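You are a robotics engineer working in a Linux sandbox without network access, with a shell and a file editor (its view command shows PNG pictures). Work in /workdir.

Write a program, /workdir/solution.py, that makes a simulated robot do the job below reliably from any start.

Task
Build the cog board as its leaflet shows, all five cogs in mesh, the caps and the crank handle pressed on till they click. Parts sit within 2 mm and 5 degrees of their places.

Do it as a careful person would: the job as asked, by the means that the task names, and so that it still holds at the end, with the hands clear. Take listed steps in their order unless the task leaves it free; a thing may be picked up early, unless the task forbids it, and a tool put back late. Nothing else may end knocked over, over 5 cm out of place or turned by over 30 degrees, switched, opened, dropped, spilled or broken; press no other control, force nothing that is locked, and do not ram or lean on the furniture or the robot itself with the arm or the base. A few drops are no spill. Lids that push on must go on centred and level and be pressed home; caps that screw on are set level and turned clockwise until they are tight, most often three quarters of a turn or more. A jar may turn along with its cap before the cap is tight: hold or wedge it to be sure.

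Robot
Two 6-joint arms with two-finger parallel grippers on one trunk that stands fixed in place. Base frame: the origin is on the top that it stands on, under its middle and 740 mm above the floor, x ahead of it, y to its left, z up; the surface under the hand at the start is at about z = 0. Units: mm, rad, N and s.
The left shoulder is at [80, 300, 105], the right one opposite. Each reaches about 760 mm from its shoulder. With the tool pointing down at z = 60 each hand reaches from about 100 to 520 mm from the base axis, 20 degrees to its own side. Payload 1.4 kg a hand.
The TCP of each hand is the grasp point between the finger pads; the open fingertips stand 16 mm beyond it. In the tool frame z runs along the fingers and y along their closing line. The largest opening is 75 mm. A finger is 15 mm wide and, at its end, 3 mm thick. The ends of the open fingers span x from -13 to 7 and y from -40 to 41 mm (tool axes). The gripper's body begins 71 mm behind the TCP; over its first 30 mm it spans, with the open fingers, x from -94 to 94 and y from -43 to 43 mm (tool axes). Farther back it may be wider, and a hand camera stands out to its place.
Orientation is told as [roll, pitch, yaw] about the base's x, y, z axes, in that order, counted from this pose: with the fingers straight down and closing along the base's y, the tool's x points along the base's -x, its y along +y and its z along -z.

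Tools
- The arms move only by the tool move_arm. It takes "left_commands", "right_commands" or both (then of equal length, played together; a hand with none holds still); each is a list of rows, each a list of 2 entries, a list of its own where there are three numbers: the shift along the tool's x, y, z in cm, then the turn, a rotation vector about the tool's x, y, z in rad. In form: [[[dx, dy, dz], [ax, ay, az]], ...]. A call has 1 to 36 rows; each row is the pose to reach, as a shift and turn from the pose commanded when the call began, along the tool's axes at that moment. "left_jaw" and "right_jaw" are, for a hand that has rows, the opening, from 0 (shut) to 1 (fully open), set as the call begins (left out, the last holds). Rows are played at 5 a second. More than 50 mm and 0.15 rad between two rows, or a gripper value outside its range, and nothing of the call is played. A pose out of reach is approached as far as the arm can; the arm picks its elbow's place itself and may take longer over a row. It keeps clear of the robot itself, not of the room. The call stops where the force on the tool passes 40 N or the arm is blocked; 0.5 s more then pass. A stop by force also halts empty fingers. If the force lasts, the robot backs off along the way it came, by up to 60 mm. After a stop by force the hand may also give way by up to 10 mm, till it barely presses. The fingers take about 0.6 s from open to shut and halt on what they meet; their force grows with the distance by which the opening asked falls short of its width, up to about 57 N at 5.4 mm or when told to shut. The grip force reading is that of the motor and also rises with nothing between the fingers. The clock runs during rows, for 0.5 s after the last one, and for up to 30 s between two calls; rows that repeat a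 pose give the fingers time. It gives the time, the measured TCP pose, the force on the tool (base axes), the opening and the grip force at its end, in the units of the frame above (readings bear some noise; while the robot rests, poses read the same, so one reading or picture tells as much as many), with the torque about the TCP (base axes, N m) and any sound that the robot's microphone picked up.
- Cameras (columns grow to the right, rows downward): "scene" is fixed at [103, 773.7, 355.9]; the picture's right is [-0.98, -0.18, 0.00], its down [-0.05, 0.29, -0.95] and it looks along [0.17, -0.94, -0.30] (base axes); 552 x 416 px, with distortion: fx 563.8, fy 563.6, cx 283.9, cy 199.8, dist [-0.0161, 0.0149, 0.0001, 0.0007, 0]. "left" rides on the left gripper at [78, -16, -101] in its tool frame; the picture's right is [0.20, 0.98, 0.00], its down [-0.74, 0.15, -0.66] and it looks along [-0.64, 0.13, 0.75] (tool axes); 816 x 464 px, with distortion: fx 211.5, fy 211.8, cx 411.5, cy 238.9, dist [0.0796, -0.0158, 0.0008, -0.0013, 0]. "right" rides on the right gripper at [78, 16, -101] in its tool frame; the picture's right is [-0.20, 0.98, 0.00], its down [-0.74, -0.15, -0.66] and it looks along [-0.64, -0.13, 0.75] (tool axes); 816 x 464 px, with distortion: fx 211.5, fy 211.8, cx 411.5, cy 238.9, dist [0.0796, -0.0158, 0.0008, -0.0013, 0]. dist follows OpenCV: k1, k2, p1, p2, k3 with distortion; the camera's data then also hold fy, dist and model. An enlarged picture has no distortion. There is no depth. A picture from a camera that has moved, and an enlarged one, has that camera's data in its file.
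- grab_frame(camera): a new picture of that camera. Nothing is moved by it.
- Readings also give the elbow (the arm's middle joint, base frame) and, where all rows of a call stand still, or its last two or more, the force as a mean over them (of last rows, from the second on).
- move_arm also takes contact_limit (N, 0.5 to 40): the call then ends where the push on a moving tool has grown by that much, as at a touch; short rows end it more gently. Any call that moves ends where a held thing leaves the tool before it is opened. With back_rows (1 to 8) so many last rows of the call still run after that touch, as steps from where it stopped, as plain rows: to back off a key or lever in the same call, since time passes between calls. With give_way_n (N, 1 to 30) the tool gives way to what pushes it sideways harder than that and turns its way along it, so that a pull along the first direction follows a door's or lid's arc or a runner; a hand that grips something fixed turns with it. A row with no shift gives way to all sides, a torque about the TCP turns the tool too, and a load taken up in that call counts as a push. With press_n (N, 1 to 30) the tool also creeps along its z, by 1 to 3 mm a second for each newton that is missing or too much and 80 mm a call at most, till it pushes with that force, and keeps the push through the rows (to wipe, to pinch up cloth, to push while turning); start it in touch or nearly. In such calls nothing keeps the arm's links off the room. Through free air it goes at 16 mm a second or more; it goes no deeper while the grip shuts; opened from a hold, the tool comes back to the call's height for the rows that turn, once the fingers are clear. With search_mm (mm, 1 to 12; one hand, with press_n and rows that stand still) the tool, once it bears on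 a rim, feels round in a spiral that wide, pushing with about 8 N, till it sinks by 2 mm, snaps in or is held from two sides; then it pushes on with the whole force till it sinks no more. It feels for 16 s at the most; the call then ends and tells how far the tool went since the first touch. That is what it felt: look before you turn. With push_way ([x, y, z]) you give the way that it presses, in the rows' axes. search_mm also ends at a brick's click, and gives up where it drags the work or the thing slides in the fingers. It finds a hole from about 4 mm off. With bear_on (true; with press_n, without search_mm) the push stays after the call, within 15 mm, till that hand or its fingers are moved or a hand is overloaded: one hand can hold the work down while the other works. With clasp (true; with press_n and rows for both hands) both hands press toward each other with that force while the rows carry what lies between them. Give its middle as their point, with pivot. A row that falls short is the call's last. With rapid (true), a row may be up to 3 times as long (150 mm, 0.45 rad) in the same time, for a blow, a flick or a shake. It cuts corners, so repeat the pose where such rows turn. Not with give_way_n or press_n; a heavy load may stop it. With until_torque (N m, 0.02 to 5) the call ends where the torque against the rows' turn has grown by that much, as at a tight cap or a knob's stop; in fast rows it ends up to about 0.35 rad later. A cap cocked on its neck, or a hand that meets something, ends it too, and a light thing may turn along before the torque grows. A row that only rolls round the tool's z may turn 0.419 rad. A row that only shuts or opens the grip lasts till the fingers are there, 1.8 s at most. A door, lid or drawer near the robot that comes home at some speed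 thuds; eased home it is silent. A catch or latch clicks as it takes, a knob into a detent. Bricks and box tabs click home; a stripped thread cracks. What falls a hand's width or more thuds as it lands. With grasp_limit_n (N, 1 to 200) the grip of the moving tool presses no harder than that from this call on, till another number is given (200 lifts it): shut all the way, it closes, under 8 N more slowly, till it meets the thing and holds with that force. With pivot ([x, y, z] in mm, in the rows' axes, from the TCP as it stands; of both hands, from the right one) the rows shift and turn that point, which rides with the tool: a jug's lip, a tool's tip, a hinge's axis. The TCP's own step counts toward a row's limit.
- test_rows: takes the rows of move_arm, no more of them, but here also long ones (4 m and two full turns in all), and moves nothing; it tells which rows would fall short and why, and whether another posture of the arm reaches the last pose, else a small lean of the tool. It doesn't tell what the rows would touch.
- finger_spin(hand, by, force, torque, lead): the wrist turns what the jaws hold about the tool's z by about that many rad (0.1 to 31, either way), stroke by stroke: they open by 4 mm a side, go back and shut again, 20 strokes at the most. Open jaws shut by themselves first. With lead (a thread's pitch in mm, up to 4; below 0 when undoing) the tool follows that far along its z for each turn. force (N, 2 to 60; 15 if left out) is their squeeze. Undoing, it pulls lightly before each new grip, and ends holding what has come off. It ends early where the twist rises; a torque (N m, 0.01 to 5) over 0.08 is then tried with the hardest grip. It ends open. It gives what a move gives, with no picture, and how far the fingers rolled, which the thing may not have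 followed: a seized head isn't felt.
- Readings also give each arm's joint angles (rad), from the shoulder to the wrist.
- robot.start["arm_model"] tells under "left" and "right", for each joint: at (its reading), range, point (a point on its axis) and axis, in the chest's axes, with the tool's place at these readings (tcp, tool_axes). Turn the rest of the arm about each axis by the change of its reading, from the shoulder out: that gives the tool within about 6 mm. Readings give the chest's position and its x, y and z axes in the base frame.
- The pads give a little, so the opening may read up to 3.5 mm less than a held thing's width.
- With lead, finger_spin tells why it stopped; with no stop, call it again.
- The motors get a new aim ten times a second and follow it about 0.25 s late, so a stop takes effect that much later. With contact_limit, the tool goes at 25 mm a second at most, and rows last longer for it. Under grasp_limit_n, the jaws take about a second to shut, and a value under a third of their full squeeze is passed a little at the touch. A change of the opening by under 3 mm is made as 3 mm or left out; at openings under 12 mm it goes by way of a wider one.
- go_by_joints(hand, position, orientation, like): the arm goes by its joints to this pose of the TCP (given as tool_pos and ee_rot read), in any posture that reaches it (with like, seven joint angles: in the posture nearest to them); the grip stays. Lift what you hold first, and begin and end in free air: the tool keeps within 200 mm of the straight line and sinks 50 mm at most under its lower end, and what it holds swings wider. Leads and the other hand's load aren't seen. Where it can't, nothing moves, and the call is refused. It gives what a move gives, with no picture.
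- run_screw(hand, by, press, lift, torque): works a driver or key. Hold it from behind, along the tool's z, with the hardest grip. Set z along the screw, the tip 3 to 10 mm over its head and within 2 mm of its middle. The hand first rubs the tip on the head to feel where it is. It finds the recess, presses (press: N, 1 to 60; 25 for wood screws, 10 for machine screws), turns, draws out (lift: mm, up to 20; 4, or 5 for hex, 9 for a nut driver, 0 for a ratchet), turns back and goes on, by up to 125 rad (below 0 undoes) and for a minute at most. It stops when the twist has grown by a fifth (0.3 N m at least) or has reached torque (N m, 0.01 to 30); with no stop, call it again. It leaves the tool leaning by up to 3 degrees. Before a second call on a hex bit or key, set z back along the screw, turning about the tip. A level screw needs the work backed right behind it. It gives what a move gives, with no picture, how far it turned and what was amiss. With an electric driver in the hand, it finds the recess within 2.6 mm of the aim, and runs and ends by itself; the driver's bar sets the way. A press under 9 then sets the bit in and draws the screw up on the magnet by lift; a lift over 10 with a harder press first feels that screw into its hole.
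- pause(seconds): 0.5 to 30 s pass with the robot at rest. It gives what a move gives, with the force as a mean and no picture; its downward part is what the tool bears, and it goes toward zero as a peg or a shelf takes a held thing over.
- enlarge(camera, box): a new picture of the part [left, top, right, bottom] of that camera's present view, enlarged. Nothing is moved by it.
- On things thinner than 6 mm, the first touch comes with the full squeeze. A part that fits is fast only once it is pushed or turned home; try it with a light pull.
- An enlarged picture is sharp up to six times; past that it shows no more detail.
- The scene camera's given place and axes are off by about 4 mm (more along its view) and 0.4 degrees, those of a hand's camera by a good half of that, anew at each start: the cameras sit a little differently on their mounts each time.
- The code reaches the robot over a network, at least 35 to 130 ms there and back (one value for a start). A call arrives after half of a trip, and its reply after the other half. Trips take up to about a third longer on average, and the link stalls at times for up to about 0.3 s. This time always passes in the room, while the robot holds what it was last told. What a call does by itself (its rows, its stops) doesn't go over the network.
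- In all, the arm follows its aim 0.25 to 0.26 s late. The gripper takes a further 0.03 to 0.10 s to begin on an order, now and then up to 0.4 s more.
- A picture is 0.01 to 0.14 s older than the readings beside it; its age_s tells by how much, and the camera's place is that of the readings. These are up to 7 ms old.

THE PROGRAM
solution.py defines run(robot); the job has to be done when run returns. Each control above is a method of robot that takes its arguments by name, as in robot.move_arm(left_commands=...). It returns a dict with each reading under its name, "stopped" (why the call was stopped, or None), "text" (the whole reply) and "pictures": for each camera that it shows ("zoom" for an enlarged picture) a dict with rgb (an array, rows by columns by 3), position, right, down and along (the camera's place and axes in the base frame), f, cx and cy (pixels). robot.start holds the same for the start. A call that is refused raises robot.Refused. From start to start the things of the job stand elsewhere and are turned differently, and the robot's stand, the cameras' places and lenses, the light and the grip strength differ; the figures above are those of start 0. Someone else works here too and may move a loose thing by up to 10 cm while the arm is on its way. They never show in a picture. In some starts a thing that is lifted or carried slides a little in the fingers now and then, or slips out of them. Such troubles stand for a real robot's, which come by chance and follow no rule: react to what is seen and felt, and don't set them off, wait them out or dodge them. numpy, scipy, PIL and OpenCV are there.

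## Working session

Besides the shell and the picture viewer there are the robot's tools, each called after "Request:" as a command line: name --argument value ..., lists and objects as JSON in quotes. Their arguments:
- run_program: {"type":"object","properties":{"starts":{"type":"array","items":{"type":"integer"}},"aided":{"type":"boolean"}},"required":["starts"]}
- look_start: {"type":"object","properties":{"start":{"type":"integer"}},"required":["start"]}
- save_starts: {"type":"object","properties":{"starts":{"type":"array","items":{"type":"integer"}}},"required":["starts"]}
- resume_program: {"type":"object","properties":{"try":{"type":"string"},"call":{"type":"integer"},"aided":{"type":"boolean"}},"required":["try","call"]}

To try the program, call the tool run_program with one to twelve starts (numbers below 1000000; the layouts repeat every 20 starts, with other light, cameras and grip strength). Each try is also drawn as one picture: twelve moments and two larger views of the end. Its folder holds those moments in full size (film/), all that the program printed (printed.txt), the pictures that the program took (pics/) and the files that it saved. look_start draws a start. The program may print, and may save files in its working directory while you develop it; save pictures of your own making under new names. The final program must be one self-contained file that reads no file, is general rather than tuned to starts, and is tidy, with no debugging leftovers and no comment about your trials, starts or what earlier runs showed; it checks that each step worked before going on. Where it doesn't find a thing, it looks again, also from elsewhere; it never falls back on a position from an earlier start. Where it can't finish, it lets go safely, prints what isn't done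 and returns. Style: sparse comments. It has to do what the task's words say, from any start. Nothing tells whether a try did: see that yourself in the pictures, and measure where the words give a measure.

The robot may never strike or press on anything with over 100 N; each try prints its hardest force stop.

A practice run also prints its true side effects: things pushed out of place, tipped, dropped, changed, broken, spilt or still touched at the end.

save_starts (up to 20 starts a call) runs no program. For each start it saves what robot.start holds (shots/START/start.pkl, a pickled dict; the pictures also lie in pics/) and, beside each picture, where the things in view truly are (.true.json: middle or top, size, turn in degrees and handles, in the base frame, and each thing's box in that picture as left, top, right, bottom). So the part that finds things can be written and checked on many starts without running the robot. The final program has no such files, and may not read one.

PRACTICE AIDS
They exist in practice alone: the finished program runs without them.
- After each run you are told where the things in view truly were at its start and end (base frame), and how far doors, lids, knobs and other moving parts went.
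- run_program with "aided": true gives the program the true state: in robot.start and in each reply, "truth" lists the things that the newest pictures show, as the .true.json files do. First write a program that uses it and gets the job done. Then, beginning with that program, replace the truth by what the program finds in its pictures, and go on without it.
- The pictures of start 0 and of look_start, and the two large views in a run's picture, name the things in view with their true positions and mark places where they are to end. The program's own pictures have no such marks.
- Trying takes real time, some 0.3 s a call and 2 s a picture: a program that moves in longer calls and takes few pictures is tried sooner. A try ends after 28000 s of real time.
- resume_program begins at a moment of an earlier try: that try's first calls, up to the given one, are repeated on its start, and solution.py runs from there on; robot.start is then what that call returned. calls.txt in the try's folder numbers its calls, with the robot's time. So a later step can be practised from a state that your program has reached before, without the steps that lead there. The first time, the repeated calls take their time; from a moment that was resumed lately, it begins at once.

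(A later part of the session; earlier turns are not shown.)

```bash
cd /workdir; cat src/c_arm.py src/d_eyes.py | tail -n +421
```

```text
        half = size / 2 / np.clip(size[1] / 2 / (radius * lens["f"] / max(X[2], 30) * np.sqrt(1 + x @ x)), 1.5, 5)
        u = np.clip(u, half, size - half)
        box = [int(v) for v in np.r_[np.ceil(u - half), u + half]]
        return self.take(arm, self.robot.enlarge(camera=arm.side, box=box)["pictures"]["zoom"])

    def take(self, arm, picture):
        arm.arrive(camera_pose(picture) @ inv(arm.told_mount), arm.q)
        self.tracker.arm_moved(arm)
        return View(picture, arm.gain)

    def blockers(self, arm, board=None, but=None):
        """Convex bodies that may hide things from this camera."""
        tool = inv(arm.mount)
        out = [(planes, tool @ T) for planes, T in hand_hulls(arm.width)]
        if arm.load is not None and but is not arm:
            out += [(planes, tool @ arm.grasp) for planes in arm.load.hulls]
        if self.board is not None:
            board = inv(arm.camera) @ self.board if board is None else board
            out += [(planes, board @ seat.pose) for seat in self.filled() if seat is not but
                    for planes in seat.kind.hulls]
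        return out

    def covered(self, arm, view):
        mask = hand_mask(view, inv(arm.mount), arm.width)
        if arm.load is not None:
            mask |= arm.load.mesh.mask(view, inv(arm.mount) @ arm.grasp)
        return mask

    def calibrate(self, arm, view):
        """Corrects the camera's place on the hand from the fingers' outline."""
        T = inv(arm.mount)
        roots = hull([(x, y, z) for x in (-100, 8) for y in (-90, 90) for z in (-70, -38)])
        fit = Fit([view], [(Mesh(*[solid[1:] for solid in fingers(arm.width)]), "dark")], T, arm.mount_doubt,
                  [(roots, T)], [6, 4, 2.5, 1.5, 1, 0.7])
        note("mount", arm.side, fit.quality, fit.seen, between(arm.told_mount, inv(fit.pose)))  #dbg
        snap("mount", [view], [(Mesh(*fingers(arm.width)), fit.pose)])  #dbg
        if fit.quality > 0.4:
            arm.mount, arm.mount_doubt = inv(fit.pose), fit.covariance + np.diag([0.3] * 3 + [0] * 3) ** 2

    # the board

    def fit_board(self, arm, views):
        T, H, covariance = self.tracker.predict(arm, arm.joints)
        doubt = np.sqrt(np.trace(covariance[:3, :3]) + 200 ** 2 * np.trace(covariance[3:, 3:]))
        reaches = [r for r in (70, 50, 50, 40, 28, 20, 14, 10, 6, 3.5, 2, 1.2, 0.8) if r < max(2.2 * doubt, 7)]
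        layers = BOARD + ([] if self.pegs is None else [(Mesh(*[lathe(PEG, p, 20) for p in self.pegs]), None)])
        fit = Fit(views, layers, T, covariance, self.blockers(arm, T), reaches)
        share = (fit.agree + 3) / (fit.seen + 3)
        fit.good = (fit.agree[0] > 60 and share[0] > 0.7 and share[1] > 0.3 and share[-1] > 0.3 and fit.surprise < 9
                    and np.trace(fit.covariance[:3, :3]) < 3 ** 2)
        fit.accept = lambda: self.tracker.update(arm, arm.joints, H, covariance, fit)
        note("board", arm.side, fit.good, fit.agree, fit.seen, "doubt %.1f surprise %.1f" % (doubt, fit.surprise), np.sqrt(np.diag(fit.covariance))[:3])  #dbg
        return fit

    def see_board(self, arm, views):
        """Updates the board's pose, searching for it anew if it is not where it was."""
        tracker = self.tracker
        before = tracker.board, tracker.P.copy()
        fit = None
        if self.board is not None:
            for shift in (0.2, 5):
                tracker.loosen_board(shift, shift / 150)
                fit = self.fit_board(arm, views)
                if fit.good:
                    break
        if fit is None or not fit.good:
            tries = []
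            for T in guess_board(views[0], arm.camera, self.covered(arm, views[0])):
                tracker.reset_board(T)
                fit = self.fit_board(arm, views)
                if fit.good and (fit.agree[1] > 15 or fit.agree[2:].sum() > 80):
                    tries.append((fit, tracker.board))
            if not tries:
                tracker.board, tracker.P = before
                snap("noboard", views, [] if fit is None else [(m, fit.pose) for m, _ in BOARD])  #dbg
                return False
            fit, tracker.board = max(tries, key=lambda t: 2 * t[0].agree.sum() - t[0].seen.sum())
        fit.accept()
        if self.pegs is not None:
            self.refine_pegs(views, fit.pose, self.blockers(arm))
        return True

    def refine_pegs(self, views, board, blockers):
        found = np.zeros(5, bool)
        for k, peg in enumerate(self.pegs):
            T = board @ pose(np.r_[peg, 0])
            fit = Fit(views, [(PEG_MESH, None)], T, spread(T, [1, 1, 0.05, 1e-4, 1e-4, 1e-4]), blockers, [2, 1.2, 0.8])
            if fit.agree[0] > 15 and fit.quality > 0.5:
                axes = board[:3, :2]
                noise = np.linalg.inv(axes.T @ fit.information[:3, :3] @ axes + 0.1 * np.eye(2)) + 0.2 ** 2 * np.eye(2)
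                doubt = self.peg_doubt[k] + 0.2 ** 2 * np.eye(2)
                gain = doubt @ np.linalg.inv(doubt + noise)
                self.pegs[k] = peg + gain @ ((inv(board) @ fit.pose)[:2, 3] - peg)
                self.peg_doubt[k], found[k] = doubt - gain @ doubt, True
        return found

    def measure_pegs(self, shots):
        """Finds the pegs in enlarged pictures of the board; true if all five are confirmed."""
        self.pegs = find_pegs([shot[:3] for shot in shots])
        self.peg_doubt = np.array([np.eye(2)] * 5)
        found = sum(self.refine_pegs([view], T, blockers).astype(int) for view, T, _, blockers in shots)
        links = norm(np.diff(self.pegs, axis=0), axis=1)
        note("pegs", self.pegs.ravel(), links, found)  #dbg
        for view, T, _, blockers in shots: snap("pegs", [view], [(PEG_MESH, T @ pose(np.r_[p, 0])) for p in self.pegs])  #dbg
        if found.min() < 2 or np.abs(links - LINKS_BETWEEN_PEGS).max() > 1.5:
            self.pegs = None
        return self.pegs is not None

    # the parts

    def find(self, view, camera, covered, kind, attitudes=None):
        """Loose parts of a kind in a picture; once one has been lost, also those that have fallen over."""
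        lost, board = kind in self.lost, inv(camera) @ self.board
        known = [(seat.kind.mesh, board @ seat.pose) for seat in self.filled() if seat.kind is kind or not lost]
        for mesh, T in known + [(STRIP, board)] * (kind.colour == "red"):
            covered = covered | cv2.dilate(mesh.mask(view, T), BRUSH)
        return find_parts(view, camera, covered, kind, self.ground, attitudes or kind.upright + kind.fallen * lost)

    def spot_things(self, arm, joints, view, covered):
        for kind in filter(self.wanted, KINDS):
            for score, T in self.find(view, arm.model(joints) @ arm.mount, covered, kind):
                same = [t for t in self.things if t.kind is kind and apart(t.pose, T) < 25]
                if not same:
                    self.things.append(Thing(kind, T, score))
                    continue
                same[0].sightings += score > 0.65 and apart(same[0].pose, T) < 12
                if score > same[0].score:
                    same[0].pose, same[0].score = T, score
        view.masks.clear()

    def wanted(self, kind):
        return sum(seat.kind is kind and seat.pose is None for seat in self.seats)

    def best(self, kind, least=0.72):
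        """The likeliest sightings, at most as many as there are such parts left."""
        found = [t for t in self.things if t.kind is kind and t.belief > least]
        return sorted(found, key=lambda t: -t.belief)[:self.wanted(kind)]

    def measure(self, arm, views, kind, T, sigma, reaches, but=None):
        """Fits a part near the pose T of the room; gives the fit and the pose."""
        T = inv(arm.camera) @ T
        fit = Fit(views, kind.layers, T, spread(T, sigma), self.blockers(arm, but=but), reaches)
        snap(kind.colour, views, [(kind.mesh, fit.pose)], self.blockers(arm, but=but))  #dbg
        note("measure", kind.name, "%.2f" % fit.quality, fit.seen, (arm.camera @ fit.pose)[:3, 3], "lean %.1f" % np.degrees(lean(arm.camera @ fit.pose)), np.sqrt(np.diag(fit.covariance))[:3])  #dbg
        return fit, arm.camera @ fit.pose

    def see_thing(self, arm, thing):
        """Looks closely at a loose part and updates its pose; false if it is not about."""
        kind, view = thing.kind, self.wide(arm)
        covered = self.covered(arm, view)
        self.spot_things(arm, arm.joints, view, covered)
        self.things.remove(thing)
        found = [(apart(T, thing.pose) - 60 * score, T) for score, T in self.find(view, arm.camera, covered, kind)
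                 if apart(T, thing.pose) < 140]
        for _, T in sorted(found, key=lambda f: f[0])[:2]:
            close = self.zoom(arm, apply(T, [0, 0, kind.height / 2]), max(kind.radius, kind.height / 2) + 14)
            fit, T = self.study_thing(arm, close, kind, T)
            if fit.quality > 0.65:
                thing.pose = arm.camera @ turn_to_pin(close, fit.pose) if kind is COGS[0] else T
                thing.score = 1 + fit.quality
                self.things = [t for t in self.things
                               if t.kind is not kind or self.wanted(kind) > 1 and apart(t.pose, T) > 18] + [thing]
                return True
        return False

    def study_thing(self, arm, view, kind, near):
        """Fits a loose part as standing upright or, if that explains the picture badly, as fallen."""
        def guesses(attitudes, within):
            found = self.find(view, arm.camera, self.covered(arm, view), kind, list(attitudes))
            return sorted((T for _, T in found if apart(T, near) < within), key=lambda T: apart(T, near))[:1]

        start = (guesses(kind.upright, 12) + [near])[0]
        best = self.measure(arm, [view], kind, start, [5, 5, 4, 0.015, 0.015, 0.1], [4, 2.5, 1.5, 1, 0.7])
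        least = max(best[0].quality + 0.08, 0.75)
        for group in np.array_split(kind.fallen, 4) if least < 0.95 else []:
            for start in guesses(group, kind.height + 12):
                fit, T = self.measure(arm, [view], kind, start, [10] * 3 + [0.2] * 3,
                                      [5, 5, 4, 4, 3, 3, 2, 1.5, 1, 0.7])
                if fit.quality > least:
                    best, least = (fit, T), fit.quality
        return best

    def see_load(self, arm, views):
        """Updates how the part sits in the fingers."""
        kind, tool, fits = arm.load, inv(arm.mount), []
        slid = [(3, R, [9, 6, 4, 2.5, 1.5, 1, 0.6]) for R in kind.upright[::3]]
        for loose, R, reaches in [(1, np.eye(3), [3, 2, 1.2, 0.8, 0.6])] + slid:
            sigma = np.array([1.2 * loose, 0.5, 1.2 * loose, 0.008, 0.015 * loose ** 2, 0.03 * loose])
            fit = Fit(views, kind.layers, tool @ squared(arm.grasp) @ pose(R=R), spread(tool, sigma),
                      self.blockers(arm, but=arm), reaches, margin=0.6)
            note("load", kind.name, "%.2f" % fit.quality, fit.seen, "surprise %.1f" % fit.surprise, between(arm.grasp, arm.mount @ fit.pose) * [1, 1, 1, 57, 57, 57], np.sqrt(np.diag(fit.covariance))[:3])  #dbg
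            fits.append(fit)
            if fit.quality > 0.7 and fit.surprise < 4:
                break
        fit = max(fits[1:] or fits, key=lambda each: each.quality)
        snap("load", views, [(kind.mesh, fit.pose)], self.blockers(arm, but=arm))  #dbg
        if fit.quality > 0.55:
            arm.grasp = arm.mount @ (turn_to_pin(views[-1], fit.pose, True) if kind is COGS[0] else fit.pose)
        arm.doubts = 0 if fit.quality > 0.55 else arm.doubts + 1
        return not arm.doubts

    def see_seat(self, arm, views, seat):
        """Measures the cog in a seat and updates its turn; true if it is down and level."""
        for share, least in ((0, 0.55), (1 / 3, 0.7), (-1 / 3, 0.7)):
            T = self.board @ seat.pose @ spin(share * 2 * PI / seat.kind.teeth)
            fit, T = self.measure(arm, views, seat.kind, T, [0.6, 0.6, 2, 0.02, 0.02, 0.1], [3.5, 2, 1.2, 0.8], seat)
            if fit.quality > least:
                break
        else:
            return False
        if seat.exact:
            T = arm.camera @ turn_to_pin(views[-1], fit.pose, True)
        T = inv(self.board) @ T
        off = T[:3, 3] - self.goal(seat)[:3, 3]
        note("seat", seat.name, off, "lean %.1f turn %.1f" % (np.degrees(lean(T)), np.degrees(wrap(heading(T) - heading(seat.pose)))))  #dbg
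        good = norm(off[:2]) < 2 and abs(off[2]) < 3 and lean(T) < 0.08
        if good:
            seat.pose = spin(heading(T), np.r_[T[:2, 3], seat.level])
        return good
```

```bash
cd /workdir; head -300 src/e_job.py
```

```text
# ---------------------------------------------------------------- the job

CLEAR = 88.0
TILTS = (0.0, 0.15, 0.3, 0.42, -0.2, -0.35, -0.5, -0.62)
LEANS = np.array([0.95, 0.8, 0.62, 0.5, 0.35, 0])
MOST_SLANT, FALLEN = 0.7, 0.14
YAWS = np.arange(24) * PI / 12
STATIONS = (55, 0), (20, 0), (-15, 0)
MORE_STATIONS = (35, -70), (-20, -70), (-60, 0), (-65, -70), (75, 0), (0, 70)
COG_TOLERANCE = [0.7, 0.7, 2, 0.015, 0.015, 0.02]
CAP_TOLERANCE = [0.35, 0.35, 1.5, 0.015, 0.015, 0.1]


def stance(kind, part, yaw, tilt):
    """The tool's pose when it holds a part that has this pose."""
    angle = slant(tool_pose([0, 0, 0], yaw, tilt), part)
    rise = kind.tips + (6.3 * np.cos(angle) + 6.4 * np.sin(angle) if angle < MOST_SLANT else 4)
    return tool_pose(apply(part, [0, 0, rise]), yaw, tilt) @ pose(-PADS)


def hand_points(width):
    """Points over the fingers, half open and shut on the part, the gripper's body and the camera."""
    points = []
    for solid in fingers(width) + fingers(width + 10):
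        for upper, lower, n in zip(solid, solid[1:], (2, 5, 8)):
            points += [upper + (lower - upper) * (k + 1) / n for k in range(n)]
    points.append([(x, y, -71) for x in np.linspace(-94, 94, 13) for y in np.linspace(-43, 43, 7)])
    points.append([(x, y, -85) for x in (85, 105) for y in (-35, 0, 35)])
    return np.vstack(points)


class Job:
    def __init__(self, robot):
        self.robot = robot
        self.arms = [Arm(robot, "left"), Arm(robot, "right")]
        self.arms[0].mate, self.arms[1].mate = self.arms[::-1]
        self.scene = Scene(robot, self.arms)
        self.hands = {kind: hand_points(kind.width) for kind in KINDS}
        self.parked = set()
        self.far = 0.0
        self.troubled, self.tried, self.failed = False, [], []

    # moving about

    def use(self, arm):
        self.park(arm.mate)
        self.parked.discard(arm)
        if not arm.synced:
            arm.sync()

    def station(self, arm, swing, turn=0):
        """Goes to a high viewpoint near the arm's base, arm and hand turned so many degrees toward the middle."""
        swing, turn = -arm.sign * np.radians([swing, turn])
        p = np.r_[arm.base[:2] + 205 * np.array([np.cos(swing), np.sin(swing)]), 140]
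        arm.travel(tool_pose(p, swing + turn), self.height(arm), None if arm.load else 75)

    def park(self, arm):
        if arm not in self.parked:
            self.station(arm, -35)
            self.parked.add(arm)

    def height(self, arm):
        """Tool height at which the fingers and their load clear everything."""
        return CLEAR + (max(norm(arm.grasp[:3, 3]), TIP) if arm.load else TIP + 5)

    def hover(self, arm, T, jaw=None, over=None):
        """Goes to a safe height above the pose T, or above `over` in its stead."""
        self.use(arm)
        self.tried, height = [(arm, T)], self.height(arm)
        arm.travel(arm.model(arm.above(arm.goal(T if over is None else over), height)), height, jaw)

    # looking round

    def overview(self, arm, swing, turn=0):
        scene = self.scene
        self.use(arm)
        self.station(arm, swing, turn)
        view = scene.wide(arm)
        scene.see_board(arm, [view])
        scene.overviews = scene.overviews[-17:] + [(arm, arm.joints, view, scene.covered(arm, view))]
        if scene.pegs is not None:
            scene.spot_things(*scene.overviews[-1])

    def look_round(self, found, stations, near=-1.0):
        """Takes overviews, the arm nearer to y = near first, till found() holds."""
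        for arm in sorted(self.arms, key=lambda arm: abs(arm.base[1] - near)):
            for station in stations:
                if not found():
                    self.overview(arm, *station)
        return found()

    def face(self, arm, point, turn=0.0):
        """Goes to a middling height with the camera facing a point."""
        way = (point - arm.base) * [1, 1, 0]
        p = arm.base + way * np.clip(norm(way) - 10, 190, 390) / norm(way)
        self.use(arm)
        arm.travel(tool_pose([p[0], p[1], 125], bearing(way) + turn, 0.15), self.height(arm), 75)

    def study_board(self, arm, y, turn):
        """Looks at the board from over a point of its long axis; gives the views, if they show it."""
        scene = self.scene
        self.face(arm, apply(scene.board, [0, y, 0]), turn)
        wide = scene.wide(arm)
        if not scene.see_board(arm, [wide]):
            return []
        views = [wide, scene.zoom(arm, apply(scene.board, [0, y / 2, 30]), 95)]
        return views if scene.see_board(arm, views) else []

    def survey(self):
        scene, shots = self.scene, []
        for arm in self.arms:
            arm.sync()
            self.park(arm)
        for arm in self.arms:
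            scene.calibrate(arm, scene.wide(arm))
            arm.grip(30)
            scene.calibrate(arm, scene.zoom(arm, arm.tool[:3, 3], 32))
            for station in STATIONS:
                self.overview(arm, *station)
        if not self.look_round(lambda: scene.board is not None, MORE_STATIONS):
            raise Setback("the board was not found")
        for turn in (0.3, -0.3):
            for arm in self.arms[::-1]:
                for end in (arm.sign, -arm.sign):
                    for view in self.study_board(arm, -60 * end, turn * end)[1:]:
                        shots.append((view, inv(arm.camera) @ scene.board,
                                      scene.covered(arm, view), scene.blockers(arm)))
            if shots and scene.measure_pegs(shots):
                break
        else:
            raise Setback("the pegs were not found")
        for overview in scene.overviews:
            scene.spot_things(*overview)
        self.look_round(lambda: all(len(scene.best(kind)) == scene.wanted(kind) for kind in KINDS), MORE_STATIONS)
        self.far = max([t.pose[0, 3] for kind in KINDS for t in scene.best(kind)] + [scene.board[0, 3] + 100])
        note("things", " | ".join("%s %.2f %d %d" % (t.kind.colour[:3], t.belief, *t.pose[:2, 3]) for t in scene.things if t.belief > 0.55))  #dbg

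    def choose(self, seat):
        """The loose part for a seat; caps go to the pegs in their order across the table."""
        scene, kind = self.scene, seat.kind
        if not scene.best(kind):
            scene.lost.add(kind)
        for stations in (STATIONS, MORE_STATIONS):
            self.look_round(lambda: scene.best(kind), stations, self.active().base[1])
        things = sorted(scene.best(kind) or scene.best(kind, 0.5), key=lambda t: t.pose[1, 3])
        if not things:
            raise Setback("no %s was found" % kind.name)
        across = [scene.place(s)[1, 3] for s in scene.seats if s.kind is kind and s.pose is None]
        rank = sum(y < scene.place(seat)[1, 3] for y in across)
        return things[round(rank * (len(things) - 1) / max(len(across) - 1, 1))]

    def active(self):
        return min(self.arms, key=lambda arm: (arm.load is None, arm in self.parked))

    # planning

    def obstacles(self, but=None):
        """Upright cylinders (x, y, radius, top) round everything known."""
        scene = self.scene
        parts = [(t.kind, t.pose) for t in scene.things if t is not but and t.belief > 0.72 and scene.wanted(t.kind)]
        parts += [(seat.kind, scene.board @ seat.pose) for seat in scene.filled() if seat is not but]
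        out = [(*apply(T, [x, 0, 0])[:2], r, T[2, 3] + top) for kind, T in parts for x, r, _, top in kind.bulk]
        out += [(*apply(scene.board, np.r_[peg, 0])[:2], 5, STUD_TOP + 3) for peg in scene.pegs]
        return np.array(out + [(0, 0, 55, 600)])

    def overreach(self, arm, kind, T):
        """How far hand and forearm stand out past the work area, where the table is not known to be free."""
        q = inverse(arm.base, T)
        if q is None:
            return np.inf
        wrist = forward(arm.base, q, True)[1][3]
        front = max(apply(T, self.hands[kind])[:, 0].max(), wrist[0, 3] + 45,
                    apply(wrist, [0, 0, 74])[0] + 70 * abs(np.cos(q[0])))
        return max(front - self.far - 60, 0)

    def strain(self, arm, kind, T, part, obstacles, lift):
        """How awkward it is to hold the tool at T, on a part at that pose, and `lift` above; inf if impossible."""
        if norm(T[:2, 3] - arm.mate.base[:2]) < 180:
            return np.inf
        if abs(T[:3, 1] @ part[:3, 2]) > FALLEN or kind.teeth and slant(T, part) > MOST_SLANT:
            return np.inf
        cost = sum(1.5 * np.exp(-np.sum((between(F, T) / [80, 80, 80, 0.4, 0.4, 0.4]) ** 2))
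                   for user, F in self.failed if user is arm)
        for h in (lift, 0):
            q = inverse(arm.base, raised(T, h))
            if q is None:
                return np.inf
            room = np.minimum(q - arm.error[:6] - LOW, HIGH - q + arm.error[:6]).min()
            if room < 0.06 or q[2] < 0.55:
                return np.inf
            cost += 3 * max(0.25 - room, 0) + 1.5 * max(0.95 - q[2], 0)
        points = apply(T, self.hands[kind])
        distance = norm(obstacles[:, :2] - part[:2, 3], axis=1)
        pins = [(*apply(part, [x, 0, 0])[:2], r - 2, part[2, 3] + top - 1) for x, r, _, top in kind.bulk[2:]]
        near = np.vstack([obstacles[(distance > 4) & (distance < 200)], *pins])
        gaps = np.maximum(norm(points[:, None, :2] - near[:, :2], axis=2) - near[:, 2], points[:, 2:] - near[:, 3] + 1)
        local = apply(inv(self.scene.board), points)
        to_board = np.maximum((np.abs(local[:, :2]) - BOARD_HALF).max(1), local[:, 2] - BOARD_TOP + 3)
        gap = min(gaps.min(initial=99), to_board.min(), points[np.abs(self.hands[kind][:, 0]) > 20, 2].min() - 9)
        if gap < 2:
            return np.inf
        over = self.overreach(arm, kind, T)
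        if over > 60:
            return np.inf
        bulges = apply(T, [(100, -28 * arm.sign, -68), (-25, 0, -40)]) - arm.base
        crowding = ([70, 135] - np.hypot(norm(bulges[:, :2], axis=1), np.maximum(bulges[:, 2] + 16, 0))).max()
        return (cost + 0.25 * q[5] ** 2 + 0.25 * max(7 - gap, 0) + over / 12 + max(crowding, 0) / 10
                + 2.5 * lean(T @ pose(R=DOWN)) ** 2 + norm(T[:2, 3] - arm.base[:2]) / 500)

    def grips(self, arm, kind, part, tilt, obstacles, lift, shift=0.0):
        if norm(part[:2, 3] - arm.base[:2]) > 560:
            return np.full(len(YAWS), np.inf)
        poses = [stance(kind, part, yaw + shift, tilt) for yaw in YAWS]
        costs = np.array([self.strain(arm, kind, T, part, obstacles, lift) for T in poses])
        return costs + ([12 * slant(T, part) for T in poses] if lean(part) > FALLEN else 3 * max(-tilt, 0))

    def routes(self, thing, seat=None):
        """(cost, arm, yaw, tilt) of the ways to take a thing so that the same grip can put it into a seat."""
        kind, obstacles, fallen = thing.kind, self.obstacles(thing), lean(thing.pose) > FALLEN
        out = []
        for arm in self.arms:
            for tilt in TILTS + ((0.6,) if fallen else ()):
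                costs = self.grips(arm, kind, thing.pose, tilt, obstacles, 30)
                if seat and not fallen and np.isfinite(costs).any():
                    goal = self.scene.place(seat)
                    put = self.grips(arm, kind, goal, tilt, obstacles, seat.lift, heading(goal) - heading(thing.pose))
                    easiest = (np.maximum(put, np.roll(put, 1)) if kind.teeth else put).min()
                    costs = costs + np.minimum(put, easiest + seat.turn_cost)
                out += [(cost, arm, yaw, tilt) for cost, yaw in zip(costs, YAWS) if np.isfinite(cost)]
        return sorted(out, key=lambda route: route[0])

    def first_route(self, thing, routes, goal=None):
        """The best route that keeps clear of the robot itself, with room to spare if there is any."""
        for spare in (14, 8):
            for route in routes:
                _, arm, yaw, tilt = route
                T = stance(thing.kind, thing.pose, yaw, tilt)
                if arm.can_reach(T, spare) and (goal is None or arm.can_reach(goal @ inv(thing.pose) @ T, spare + 4)):
                    return route
        return None

    def easiest(self, arm, options, lift):
        """The best of some (cost, pose) options for the load, with the arm's strain added."""
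        obstacles = self.obstacles()
        costs = [cost + self.strain(arm, arm.load, T @ inv(arm.grasp), T, obstacles, lift) for cost, T in options]
        for k in np.argsort(costs):
            if np.isinf(costs[k]) or arm.can_reach(options[k][1] @ inv(arm.grasp), 8):
                return costs[k], options[k][1]
        return np.inf, options[0][1]

    def best_turn(self, arm, seat):
        """The cost and pose of the load in its seat, turned so that it goes there most easily."""
        goal, n = self.scene.place(seat), seat.kind.teeth or 36
        options = [(seat.turn_cost * (k > 0), goal @ spin(2 * PI * k / n)) for k in range(n)]
        return self.easiest(arm, options, seat.lift)

    def best_rest(self, arm, p, seat):
        """The cost and pose of the load left on the ground at p: standing, or else lying with its top to the arm."""
        kind, out, options = arm.load, (p - arm.base)[:2] / norm((p - arm.base)[:2]), []
        for tilt in set(np.clip(np.arctan2(-arm.grasp[0, 2], -arm.grasp[2, 2]), -LEANS, LEANS)):
            low = pose(R=(tool_pose(p, 0, tilt) @ arm.grasp)[:3, :3])
            low = raised(low, -apply(low, kind.mesh.points)[:, 2].min())
            for T in (spin(yaw, p) @ low for yaw in YAWS):
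                cost = 25 * lean(T) if kind.stands(T) else 25 + 8 * abs(T[2, 2]) + 5 * T[:2, 2] @ out
                if seat and seat.exact:
                    cost += abs(wrap(heading(T) - heading(self.scene.place(seat))))
                options.append((cost, T))
        return self.easiest(arm, options, 30)

    def free_spot(self, arm, seat):
        """A pose on bare ground for the load, from where some arm can take it on to the seat."""
        scene, kind, obstacles = self.scene, arm.load, self.obstacles()
        spots = np.mgrid[90:420:20, -280:281:20, 2:3].reshape(3, -1).T.astype(float)
        room = kind.radius + 22
        ok = (norm(spots[:, None, :2] - obstacles[:, :2], axis=2) - obstacles[:, 2]).min(1) > room + 8
        ok &= (np.abs(apply(inv(scene.board), spots)[:, :2]) - BOARD_HALF).max(1) > room
        disc = np.vstack([ring(r, 0, n=40) for r in np.linspace(2, kind.radius + 12, 14)])
        bare = np.zeros(len(spots), bool)
        for looker, joints, view, covered in scene.overviews:
            u = view.pixels(apply(inv(looker.model(joints) @ looker.mount), spots[:, None] + disc))
            smooth = view.slope(0.8) < 0.045
            bare |= (view.inside(u, 2) & (pick(view.valid & (1 - covered) & smooth, u) > 0)).all(1)
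        users = self.arms if seat else [arm]
        worst = np.max([np.abs(norm(spots[:, :2] - user.base[:2], axis=1) - 300) for user in users], 0)
        options = []
        for p in spots[ok][np.argsort((worst + 1000 * ~bare)[ok])][:36:3]:
            cost, T = self.best_rest(arm, p, seat)
            if seat and np.isfinite(cost):
                onward = self.routes(Thing(kind, kind.at_rest(T), 0), seat)
                cost += onward[0][0] if onward else np.inf
            if np.isfinite(cost):
                options.append((cost, T))
        if not options:
            raise Setback("there is no free place for the %s" % kind.name)
        return min(options, key=lambda option: option[0])[1]

    # handling
```

```bash
cd /workdir; tail -n +301 src/e_job.py; cat src/z_debug.py
```

```text
    def fetch(self, thing, seat):
        """Picks a thing up, if possible with a grip that can also put it into its seat."""
        scene, kind = self.scene, thing.kind
        for _ in range(4):
            before = thing.pose
            direct = [route for route in self.routes(thing, seat) if route[0] < 12]
            route = (seat.exact and self.first_route(thing, direct[:30], scene.place(seat))
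                     or self.first_route(thing, direct) or self.first_route(thing, self.routes(thing)))
            if route:
                _, arm, yaw, tilt = route
                note("route", kind.name, "%.1f" % route[0], arm.side, "%.0f" % np.degrees(yaw), tilt, thing.pose[:3, 3])  #dbg
                steep = stance(kind, before, yaw, min(tilt, 0))
                usable = lean(before) > FALLEN and not self.overreach(arm, kind, steep) and arm.solve(steep) is not None
                self.hover(arm, stance(kind, before, yaw, tilt), kind.width + 14, steep if usable else None)
            elif thing.score <= 1:
                arm = min(self.arms, key=lambda arm: apart(before, pose(arm.base)))
                self.face(arm, before[:3, 3])
            else:
                scene.things.remove(thing)
                raise Setback("the %s is out of reach" % kind.name)
            if not scene.see_thing(arm, thing):
                raise Setback("the %s is not where it was" % kind.name)
            moved = between(before, thing.pose)
            same = norm(moved[:2]) < 12 and lean(inv(before) @ thing.pose) < 0.2
            if route and same and not (seat.exact and abs(moved[5]) > 0.15):
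                T = stance(kind, thing.pose, yaw, tilt)
                cost = self.strain(arm, kind, T, thing.pose, self.obstacles(thing), 30)
                if np.isfinite(cost) and arm.can_reach(T, 5):
                    return self.take(arm, thing, yaw, tilt)
        raise Setback("the %s keeps moving" % kind.name)

    def take(self, arm, thing, yaw, tilt):
        scene, kind = self.scene, thing.kind
        T = stance(kind, thing.pose, yaw, tilt)
        arm.travel(raised(T, 5), T[2, 3] + kind.height - kind.tips + 12)
        view = scene.zoom(arm, apply(thing.pose, [0, 0, kind.height / 2]), max(kind.radius, kind.height / 2) + 10)
        loose = 2 if lean(thing.pose) > FALLEN else 1
        fit, P = scene.measure(arm, [view], kind, thing.pose, [1.5 * loose] * 3 + [0.01 * loose ** 2] * 2 + [0.03],
                               [6, 3.5, 2, 1.2, 0.7][2 - loose:])
        if fit.quality < 0.55:
            raise Setback("the %s is not between the fingers" % kind.name)
        thing.pose = P
        T = stance(kind, P, yaw, tilt)
        arm.line(T)
        arm.settle(arm.goal(T), PADS, [0.9, 0.9, 1.0, 0.02, 0.02, 0.1])
        grasp = inv(arm.tool) @ P
        arm.grip(0)
        note("grip", kind.name, arm.width, grasp[:3, 3])  #dbg
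        if not arm.holds(kind):
            raise Setback("the grip on the %s failed" % kind.name)
        scene.things.remove(thing)
        arm.load, arm.grasp, arm.doubts = kind, squared(grasp), 0

    def lower(self, arm, level, turn=0.0):
        arm.creep(spin(heading(arm.held) + turn, np.r_[arm.held[:2, 3], level]) @ inv(arm.grasp))
        note("lower", "%.1f %.2f" % (level, turn), (inv(self.scene.board) @ arm.held)[:3, 3], "lean %.1f" % np.degrees(lean(arm.held)), arm.force)  #dbg

    def withdraw(self, arm, room=10):
        """Eases off, opens if there is a load, and rises clear."""
        kind, arm.load = arm.load, None
        arm.play([(arm.aim + arm.q) / 2, arm.q])
        if kind:
            arm.grip(kind.width + room)
        arm.travel(arm.model(arm.above(arm.joints, max(self.height(arm), arm.tool[2, 3] + 25))), arm.tool[2, 3] + 25)
        if not arm.synced:
            arm.sync()

    def set_down(self, arm, seat=None):
        """Leaves the load on bare ground, from where it can go on to the seat if one is given."""
        scene, kind = self.scene, arm.load
        self.overview(arm, 40)
        T = self.free_spot(arm, seat)
        note("spot", T[:3, 3], "lean %.2f slant %.2f" % (lean(T), slant(arm.tool, arm.held)))  #dbg
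        arm.travel(raised(T, 15) @ inv(arm.grasp), self.height(arm))
        scene.see_load(arm, [scene.zoom(arm, apply(arm.held, [0, 0, 12]), kind.radius + 25)])
        arm.line(raised(T, 8) @ inv(arm.grasp))
        arm.creep(raised(T, -5) @ inv(arm.grasp))
        note("rest", arm.held[:3, 3], "lean %.1f" % np.degrees(lean(arm.held)), arm.force)  #dbg
        scene.things.append(Thing(kind, kind.at_rest(T), 1))
        self.withdraw(arm, 24)

    # putting on

    def sight(self, arm, seat):
        """Measures the board, the load, and the cog that the load has to match."""
        scene, kind = self.scene, seat.kind
        target = apply(scene.place(seat), [0, 0, seat.depth])
        load = apply(arm.held, [0, 0, 8]) if arm.load else target
        radius = norm(load - target) / 2 + (kind.radius + 22 if kind.teeth else 45 if kind is HANDLE else 26)
        views = [scene.wide(arm), scene.zoom(arm, (load + target) / 2, radius)]
        if arm.load and not scene.see_load(arm, views[1:]):
            raise Setback("the %s cannot be made out in the fingers" % kind.name)
        if not scene.see_board(arm, views):
            raise Setback("the board is not in sight")
        if kind is HANDLE or kind.teeth and seat.peg:
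            scene.see_seat(arm, views, scene.seats[max(seat.peg - 1, 0)])

    def line_up(self, arm, seat, target, tolerance):
        """Brings the load, or else the fingertips, down to where the tool pose target() has them."""
        for _ in range(3):
            before = target()
            self.hover(arm, before)
            self.sight(arm, seat)
            if apart(before, target()) < 15:
                break
        for attempt in range(5):
            point = arm.grasp[:3, 3] if arm.load else np.array([0, 0, TIP])
            goal = arm.goal(target())
            sink = np.eye(6)[1] / norm(target()[:2, 3] - arm.base[:2])
            ready = arm.model(goal - 8.5 * sink)
            miss = apply(arm.tool, point) - apply(ready, point)
            note("miss", miss)  #dbg
            if norm(miss) < 5 + attempt:
                arm.settle(goal, point, tolerance, later=[1])
                note("settled", apply(inv(self.scene.board) @ arm.tool, point), "peg", self.scene.goal(seat)[:2, 3])  #dbg
                arm.dip(goal + 3.7 * sink)
                note("engaged", apply(inv(self.scene.board) @ arm.tool, point))  #dbg
                self.scene.tracker.loosen_board(1, 0.005)
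                return
            arm.travel(ready, min(arm.tool[2, 3], ready[2, 3] + 22))
            self.sight(arm, seat)
        raise Setback("the %s could not be lined up" % seat.name)

    def put_on(self, arm, seat):
        scene, kind = self.scene, seat.kind
        chosen = heading(inv(scene.board) @ self.best_turn(arm, seat)[1])

        def target():
            turn = chosen - heading(scene.goal(seat))
            turn -= wrap(turn, 2 * PI / kind.teeth) if kind.teeth else 0
            return scene.place(seat) @ spin(turn, [0, 0, seat.depth + 1.2]) @ inv(arm.grasp)

        arm.snapped = arm.mate.snapped = False
        self.line_up(arm, seat, target, COG_TOLERANCE if kind.teeth else CAP_TOLERANCE)
        if kind.teeth:
            self.slide_down(arm, seat)
        else:
            self.lower(arm, seat.level + 1)
            self.press(arm, (6, 10))
            if not arm.snapped and arm.held[2, 3] > seat.level + 5:
                raise Setback("the %s missed its pin" % seat.name)
            self.press(arm, range(13, 32, 3))
        seat.pose = spin(heading(inv(scene.board) @ arm.held), scene.goal(seat)[:3, 3])
        self.withdraw(arm)
        if kind.teeth:
            views = [scene.wide(arm), scene.zoom(arm, apply(scene.place(seat), [0, 0, 12]), kind.radius + 25)]
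            seat.done = scene.see_board(arm, views) and scene.see_seat(arm, views, seat)
            if seat.done and seat.turn_cost > 10 and abs(wrap(heading(seat.pose) - heading(scene.goal(seat)))) > 0.07:
                seat.turn_cost *= 0.65
                scene.vacate(seat)

    def slide_down(self, arm, seat):
        """Lowers a cog along its peg; if its teeth keep landing on those of its neighbour, it is rocked."""
        seat.tries += 1
        rocks = [-0.26, 0.2, -0.14, 0.07] if seat.tries > 2 else []
        stalls = 0
        while arm.held[2, 3] > seat.level + 0.8:
            z = arm.held[2, 3]
            turn = rocks.pop() if stalls > 1 else 0.0
            self.lower(arm, max(z - 9, seat.level - 2.5), turn)
            stalls = stalls + 1 if z - arm.held[2, 3] < 0.7 else 0
            if stalls and z < seat.level + 5:
                return
            if stalls > 1 and not (rocks and z < seat.level + DISC + 5):
                raise Setback("the %s does not go down its peg" % seat.name)

    def press(self, arm, forces):
        """Pushes harder and harder till a snap is heard."""
        for force in forces:
            if arm.snapped or not arm.synced:
                return
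            try:
                arm.push(force)
            except Setback as trouble:
                print(trouble)
            note("press", force, (inv(self.scene.board) @ (arm.held if arm.load else arm.tool))[:3, 3], arm.force, _extra(arm.text))  #dbg

    def push_home(self, seat):
        """Presses a cap or the handle that is not yet home with the shut fingertips."""
        scene, kind = self.scene, seat.kind

        def tips(yaw, tilt):
            return tool_pose(apply(scene.place(seat), [0, 0, kind.height]), yaw, tilt) @ pose([0, 0, -TIP])

        seat.pushes += 1
        obstacles = self.obstacles(seat)
        cost, arm, yaw, tilt = min(
            ((self.strain(arm, kind, tips(yaw, tilt), scene.place(seat), obstacles, 25) + 3 * abs(tilt), arm, yaw, tilt)
             for arm in self.arms for yaw in YAWS for tilt in (0, 0.15, -0.2)), key=lambda option: option[0])
        if np.isinf(cost):
            raise Setback("the %s is out of reach" % seat.name)
        self.hover(arm, tips(yaw, tilt), 0)
        self.line_up(arm, seat, lambda: tips(yaw, tilt), [0.6, 0.6, 2, 0.02, 0.02, 0.1])
        self.press(arm, (5, 10, 15, 19, 23, 27, 30, 33, 36, 39, 42))
        self.withdraw(arm)

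    def inspect(self, seat):
        """Looks again at a cog that did not seem to sit right; if it does not, it is to be put on anew."""
        scene = self.scene
        for arm in sorted(self.arms, key=lambda arm: apart(scene.place(seat), pose(arm.base))):
            views = self.study_board(arm, scene.pegs[seat.peg, 1], 0)
            seat.done = bool(views) and scene.see_seat(arm, views, seat)
            if seat.done:
                return
        scene.vacate(seat)

    # the whole job

    def advance(self, seat):
        """Takes the next step toward having a seat filled."""
        arm = self.active()
        if seat.pose is not None:
            (self.inspect if seat.kind.teeth else self.push_home)(seat)
        elif arm.load is None:
            self.fetch(self.choose(seat), seat)
        elif arm.doubts > 1 or slant(arm.tool, arm.held) > MOST_SLANT or self.best_turn(arm, seat)[0] > 15:
            self.set_down(arm, seat)
            seat.turn_cost *= 0.65
        else:
            self.put_on(arm, seat)

    def finished(self, seat):
        """Whether there is no more to do at a seat; a cap or the handle is home once it was heard to snap."""
        if seat.pose is not None and not seat.kind.teeth:
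            seat.done = any(arm.snapped for arm in self.arms)
        return seat.done or seat.pushes >= 3

    def recover(self, arm):
        """Brings an arm back into free air and finds out whether it still holds its load."""
        if arm.load:
            arm.grip(0)
            if not arm.holds(arm.load):
                print("the %s has slipped out" % arm.load.name)
                arm.load = None
        if not arm.load:
            arm.grip(max(arm.width + 5, 34))
        arm.back_off()
        self.station(arm, np.clip(-arm.sign * np.degrees(arm.q[0]), -55, 70))

    def persist(self, step, done, setbacks):
        """Repeats a step till done() holds, or too much has gone wrong."""
        for _ in range(3 * setbacks):
            if done() or not setbacks:
                break
            try:
                for arm in self.arms:
                    if self.troubled and arm not in self.parked:
                        self.recover(arm)
                self.troubled = False
                step()
            except (Setback, self.robot.Refused, np.linalg.LinAlgError) as trouble:
                print(trouble)
                note("SETBACK", trouble)  #dbg
                self.troubled, setbacks = True, setbacks - 1
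                self.tried, self.failed = [], self.failed + self.tried
        return done()

    def let_go(self):
        arm = self.active()
        if arm.load:
            self.set_down(arm)
        for arm in self.arms:
            self.park(arm)

    def stand_clear(self):
        return self.persist(self.let_go, lambda: len(self.parked) == 2, 4)

    def build(self):
        seats = self.scene.seats
        if self.persist(self.survey, lambda: self.far > 0, 3):
            for seat in seats:
                note("=====", seat.name)  #dbg
                self.persist(lambda: self.advance(seat), lambda: self.finished(seat), 10)
                if not seat.done and (seat.kind.teeth or not self.stand_clear()):
                    break
        self.stand_clear()
        return [seat.name for seat in seats if not seat.done]


def run(robot):
    missing = Job(robot).build()
    print("Not done: " + ", ".join(missing) if missing else "The cog board is built.")


import pickle as _pk, os as _os, time as _tm
_D = dict(n=0, t=0.0, calls=[], log=[], k=0, save=True, fits=[])
np.set_printoptions(precision=2, suppress=True, linewidth=250)
def note(*a):
    line = "[%d %.0fs] " % (_D["n"], _D["t"]) + " ".join(("%.2f" % x if isinstance(x, float) else str(x)) for x in a)
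    if not _D["log"] or line != _D["log"][-1]: _D["log"].append(line)
def _extra(text): return [l for l in text.split("\n") if not l.startswith(("left_", "right_", "chest", "time_s", "left joints", "right joints"))]
def trace(arm, reply, part):
    if _extra(reply["text"]) or reply["stopped"]: note("REPLY", reply["stopped"], _extra(reply["text"]), arm.width)
def snap(name, views, items, blockers=()):
    if not _D["save"]: return
    v = views[-1]; im = np.clip(v.image, 0, 255).astype(np.uint8)[..., ::-1].copy()
    for mesh, T in items:
        P, u, n = mesh.outline(v, T)
        for p in u[~hidden(apply(T, P), blockers, 0.6)]: cv2.circle(im, tuple(int(x) for x in np.round(p * 16)), 10, (255, 0, 255) if name in ("load", "white", "yellow", "green") else (255, 255, 0), -1, cv2.LINE_AA, 4)
    _D["k"] += 1; cv2.imwrite("d%03d_%02d_%s.jpg" % (_D["n"], _D["k"] % 100, name), im, [cv2.IMWRITE_JPEG_QUALITY, 88])
_view_init, _fit_init = View.__init__, Fit.__init__
def _vi(s, picture, *a, **k):
    s.src = picture.get("src"); _view_init(s, picture, *a, **k)
def _fi(s, views, layers, prior, covariance, blockers, reaches, **k):
    _fit_init(s, views, layers, prior, covariance, blockers, reaches, **k)
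    import sys
    f = sys._getframe(1)
    if _D["save"]: _D["fits"].append(dict(n=_D["n"], who=f.f_code.co_name, by=f.f_back.f_code.co_name, views=[v.src for v in views], colours=[c for _, c in layers], meshes=[m.__dict__ for m, _ in layers], prior=prior, cov=covariance, blockers=blockers, reaches=reaches, kw=k, pose=s.pose, quality=s.quality))
View.__init__, Fit.__init__ = _vi, _fi
class record:
    def __init__(s, r): s.r = r; s.start = r.start; s.Refused = r.Refused; _D["start"] = r.start
    def __getattr__(s, name):
        def call(**kw):
            out = getattr(s.r, name)(**kw); _D["n"] += 1; _D["t"] = out.get("time_s", _D["t"])
            keep = {k: v for k, v in out.items() if k != "pictures"}
            for c, p in out.get("pictures", {}).items(): p["src"] = (_D["n"] - 1, c, kw.get("camera"))
            keep["pictures"] = {c: {**{k: v for k, v in p.items() if k != "rgb"}, "png": cv2.imencode(".png", p["rgb"])[1] if _D["save"] else None} for c, p in out.get("pictures", {}).items()}
            _D["calls"].append((name, kw, keep)); return out
        return call
_run = run
def run(robot):
    try: _run(record(robot))
    finally:
        if _D["save"]:
            open("log.txt", "w").write("\n".join(_D["log"]) + "\n")
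            _pk.dump((_D["start"], _D["calls"]), open("rec.pkl", "wb"))
            _pk.dump(_D["fits"], open("fits.pkl", "wb"))
            print("calls", _D["n"], "cpu %.0f" % _tm.process_time())

import json as _js, re as _re
def _scenario():
    try: return _js.load(open("/workdir/dev/test.json")).get(_re.search(r"start(\d+)", _os.getcwd()).group(1), {})
    except Exception: return {}
_S = _scenario()
_put_on, _set_down, _press, _job_init = Job.put_on, Job.set_down, Job.press, Job.__init__
def _ji(s, robot):
    _job_init(s, robot); print("scenario", _S) if _S else None
def _po(s, arm, seat):
    k = str(s.scene.seats.index(seat)); d = _S.get("drop", {}).pop(k, None)
    if d:
        share, height, tilt, yaw = d[:4]
        start, goal = arm.held, s.scene.place(seat)
        p = start[:3, 3] * (1 - share) + goal[:3, 3] * share + np.r_[d[4:6] or [0, 0], 0]; p[2] = height
        a = bearing(p - arm.base) + yaw
        for t in (tilt, tilt * .8, tilt * .6, 0):
            T = pose(p, rot([-np.sin(a) * -t, np.cos(a) * -t, 0]) @ arm.tool[:3, :3] @ np.eye(3))
            T = pose(p, rot(np.array([-np.sin(a), np.cos(a), 0]) * -t) @ rot([0, 0, bearing(p - arm.base) - bearing(arm.tool[:3, 3] - arm.base)]) @ arm.tool[:3, :3])
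            if arm.solve(T) is not None: break
        arm.travel(T, s.height(arm)); note("TESTDROP", seat.name, p, t)
        arm.grip(75); arm.grip(0)
        raise Setback("test drop")
    _D["seat"] = k
    return _put_on(s, arm, seat)
def _pr(s, arm, forces):
    if arm.load and _D.get("seat") in _S.get("weak", []): forces = [3] if forces[0] < 10 else []
    return _press(s, arm, forces)
Job.put_on, Job.press, Job.__init__ = _po, _pr, _ji
_see_seat = Scene.see_seat
def _ss(s, arm, views, seat):
    k = str(s.seats.index(seat))
    if _S.get("blind", {}).get(k, 0) > 0 and not seat.done:
        _S["blind"][k] -= 1; note("TESTBLIND", seat.name); return False
    return _see_seat(s, arm, views, seat)
Scene.see_seat = _ss
_slide_down = Job.slide_down
def _sd(s, arm, seat):
    t = _S.get("twist", {}).pop(str(s.scene.seats.index(seat)), None)
    if t:
        s.lower(arm, arm.held[2, 3] - 9); s.lower(arm, arm.held[2, 3] - 2, t); arm.grasp = arm.grasp @ spin(-t); note("TESTTWIST", t)
    return _slide_down(s, arm, seat)
Job.slide_down = _sd
```

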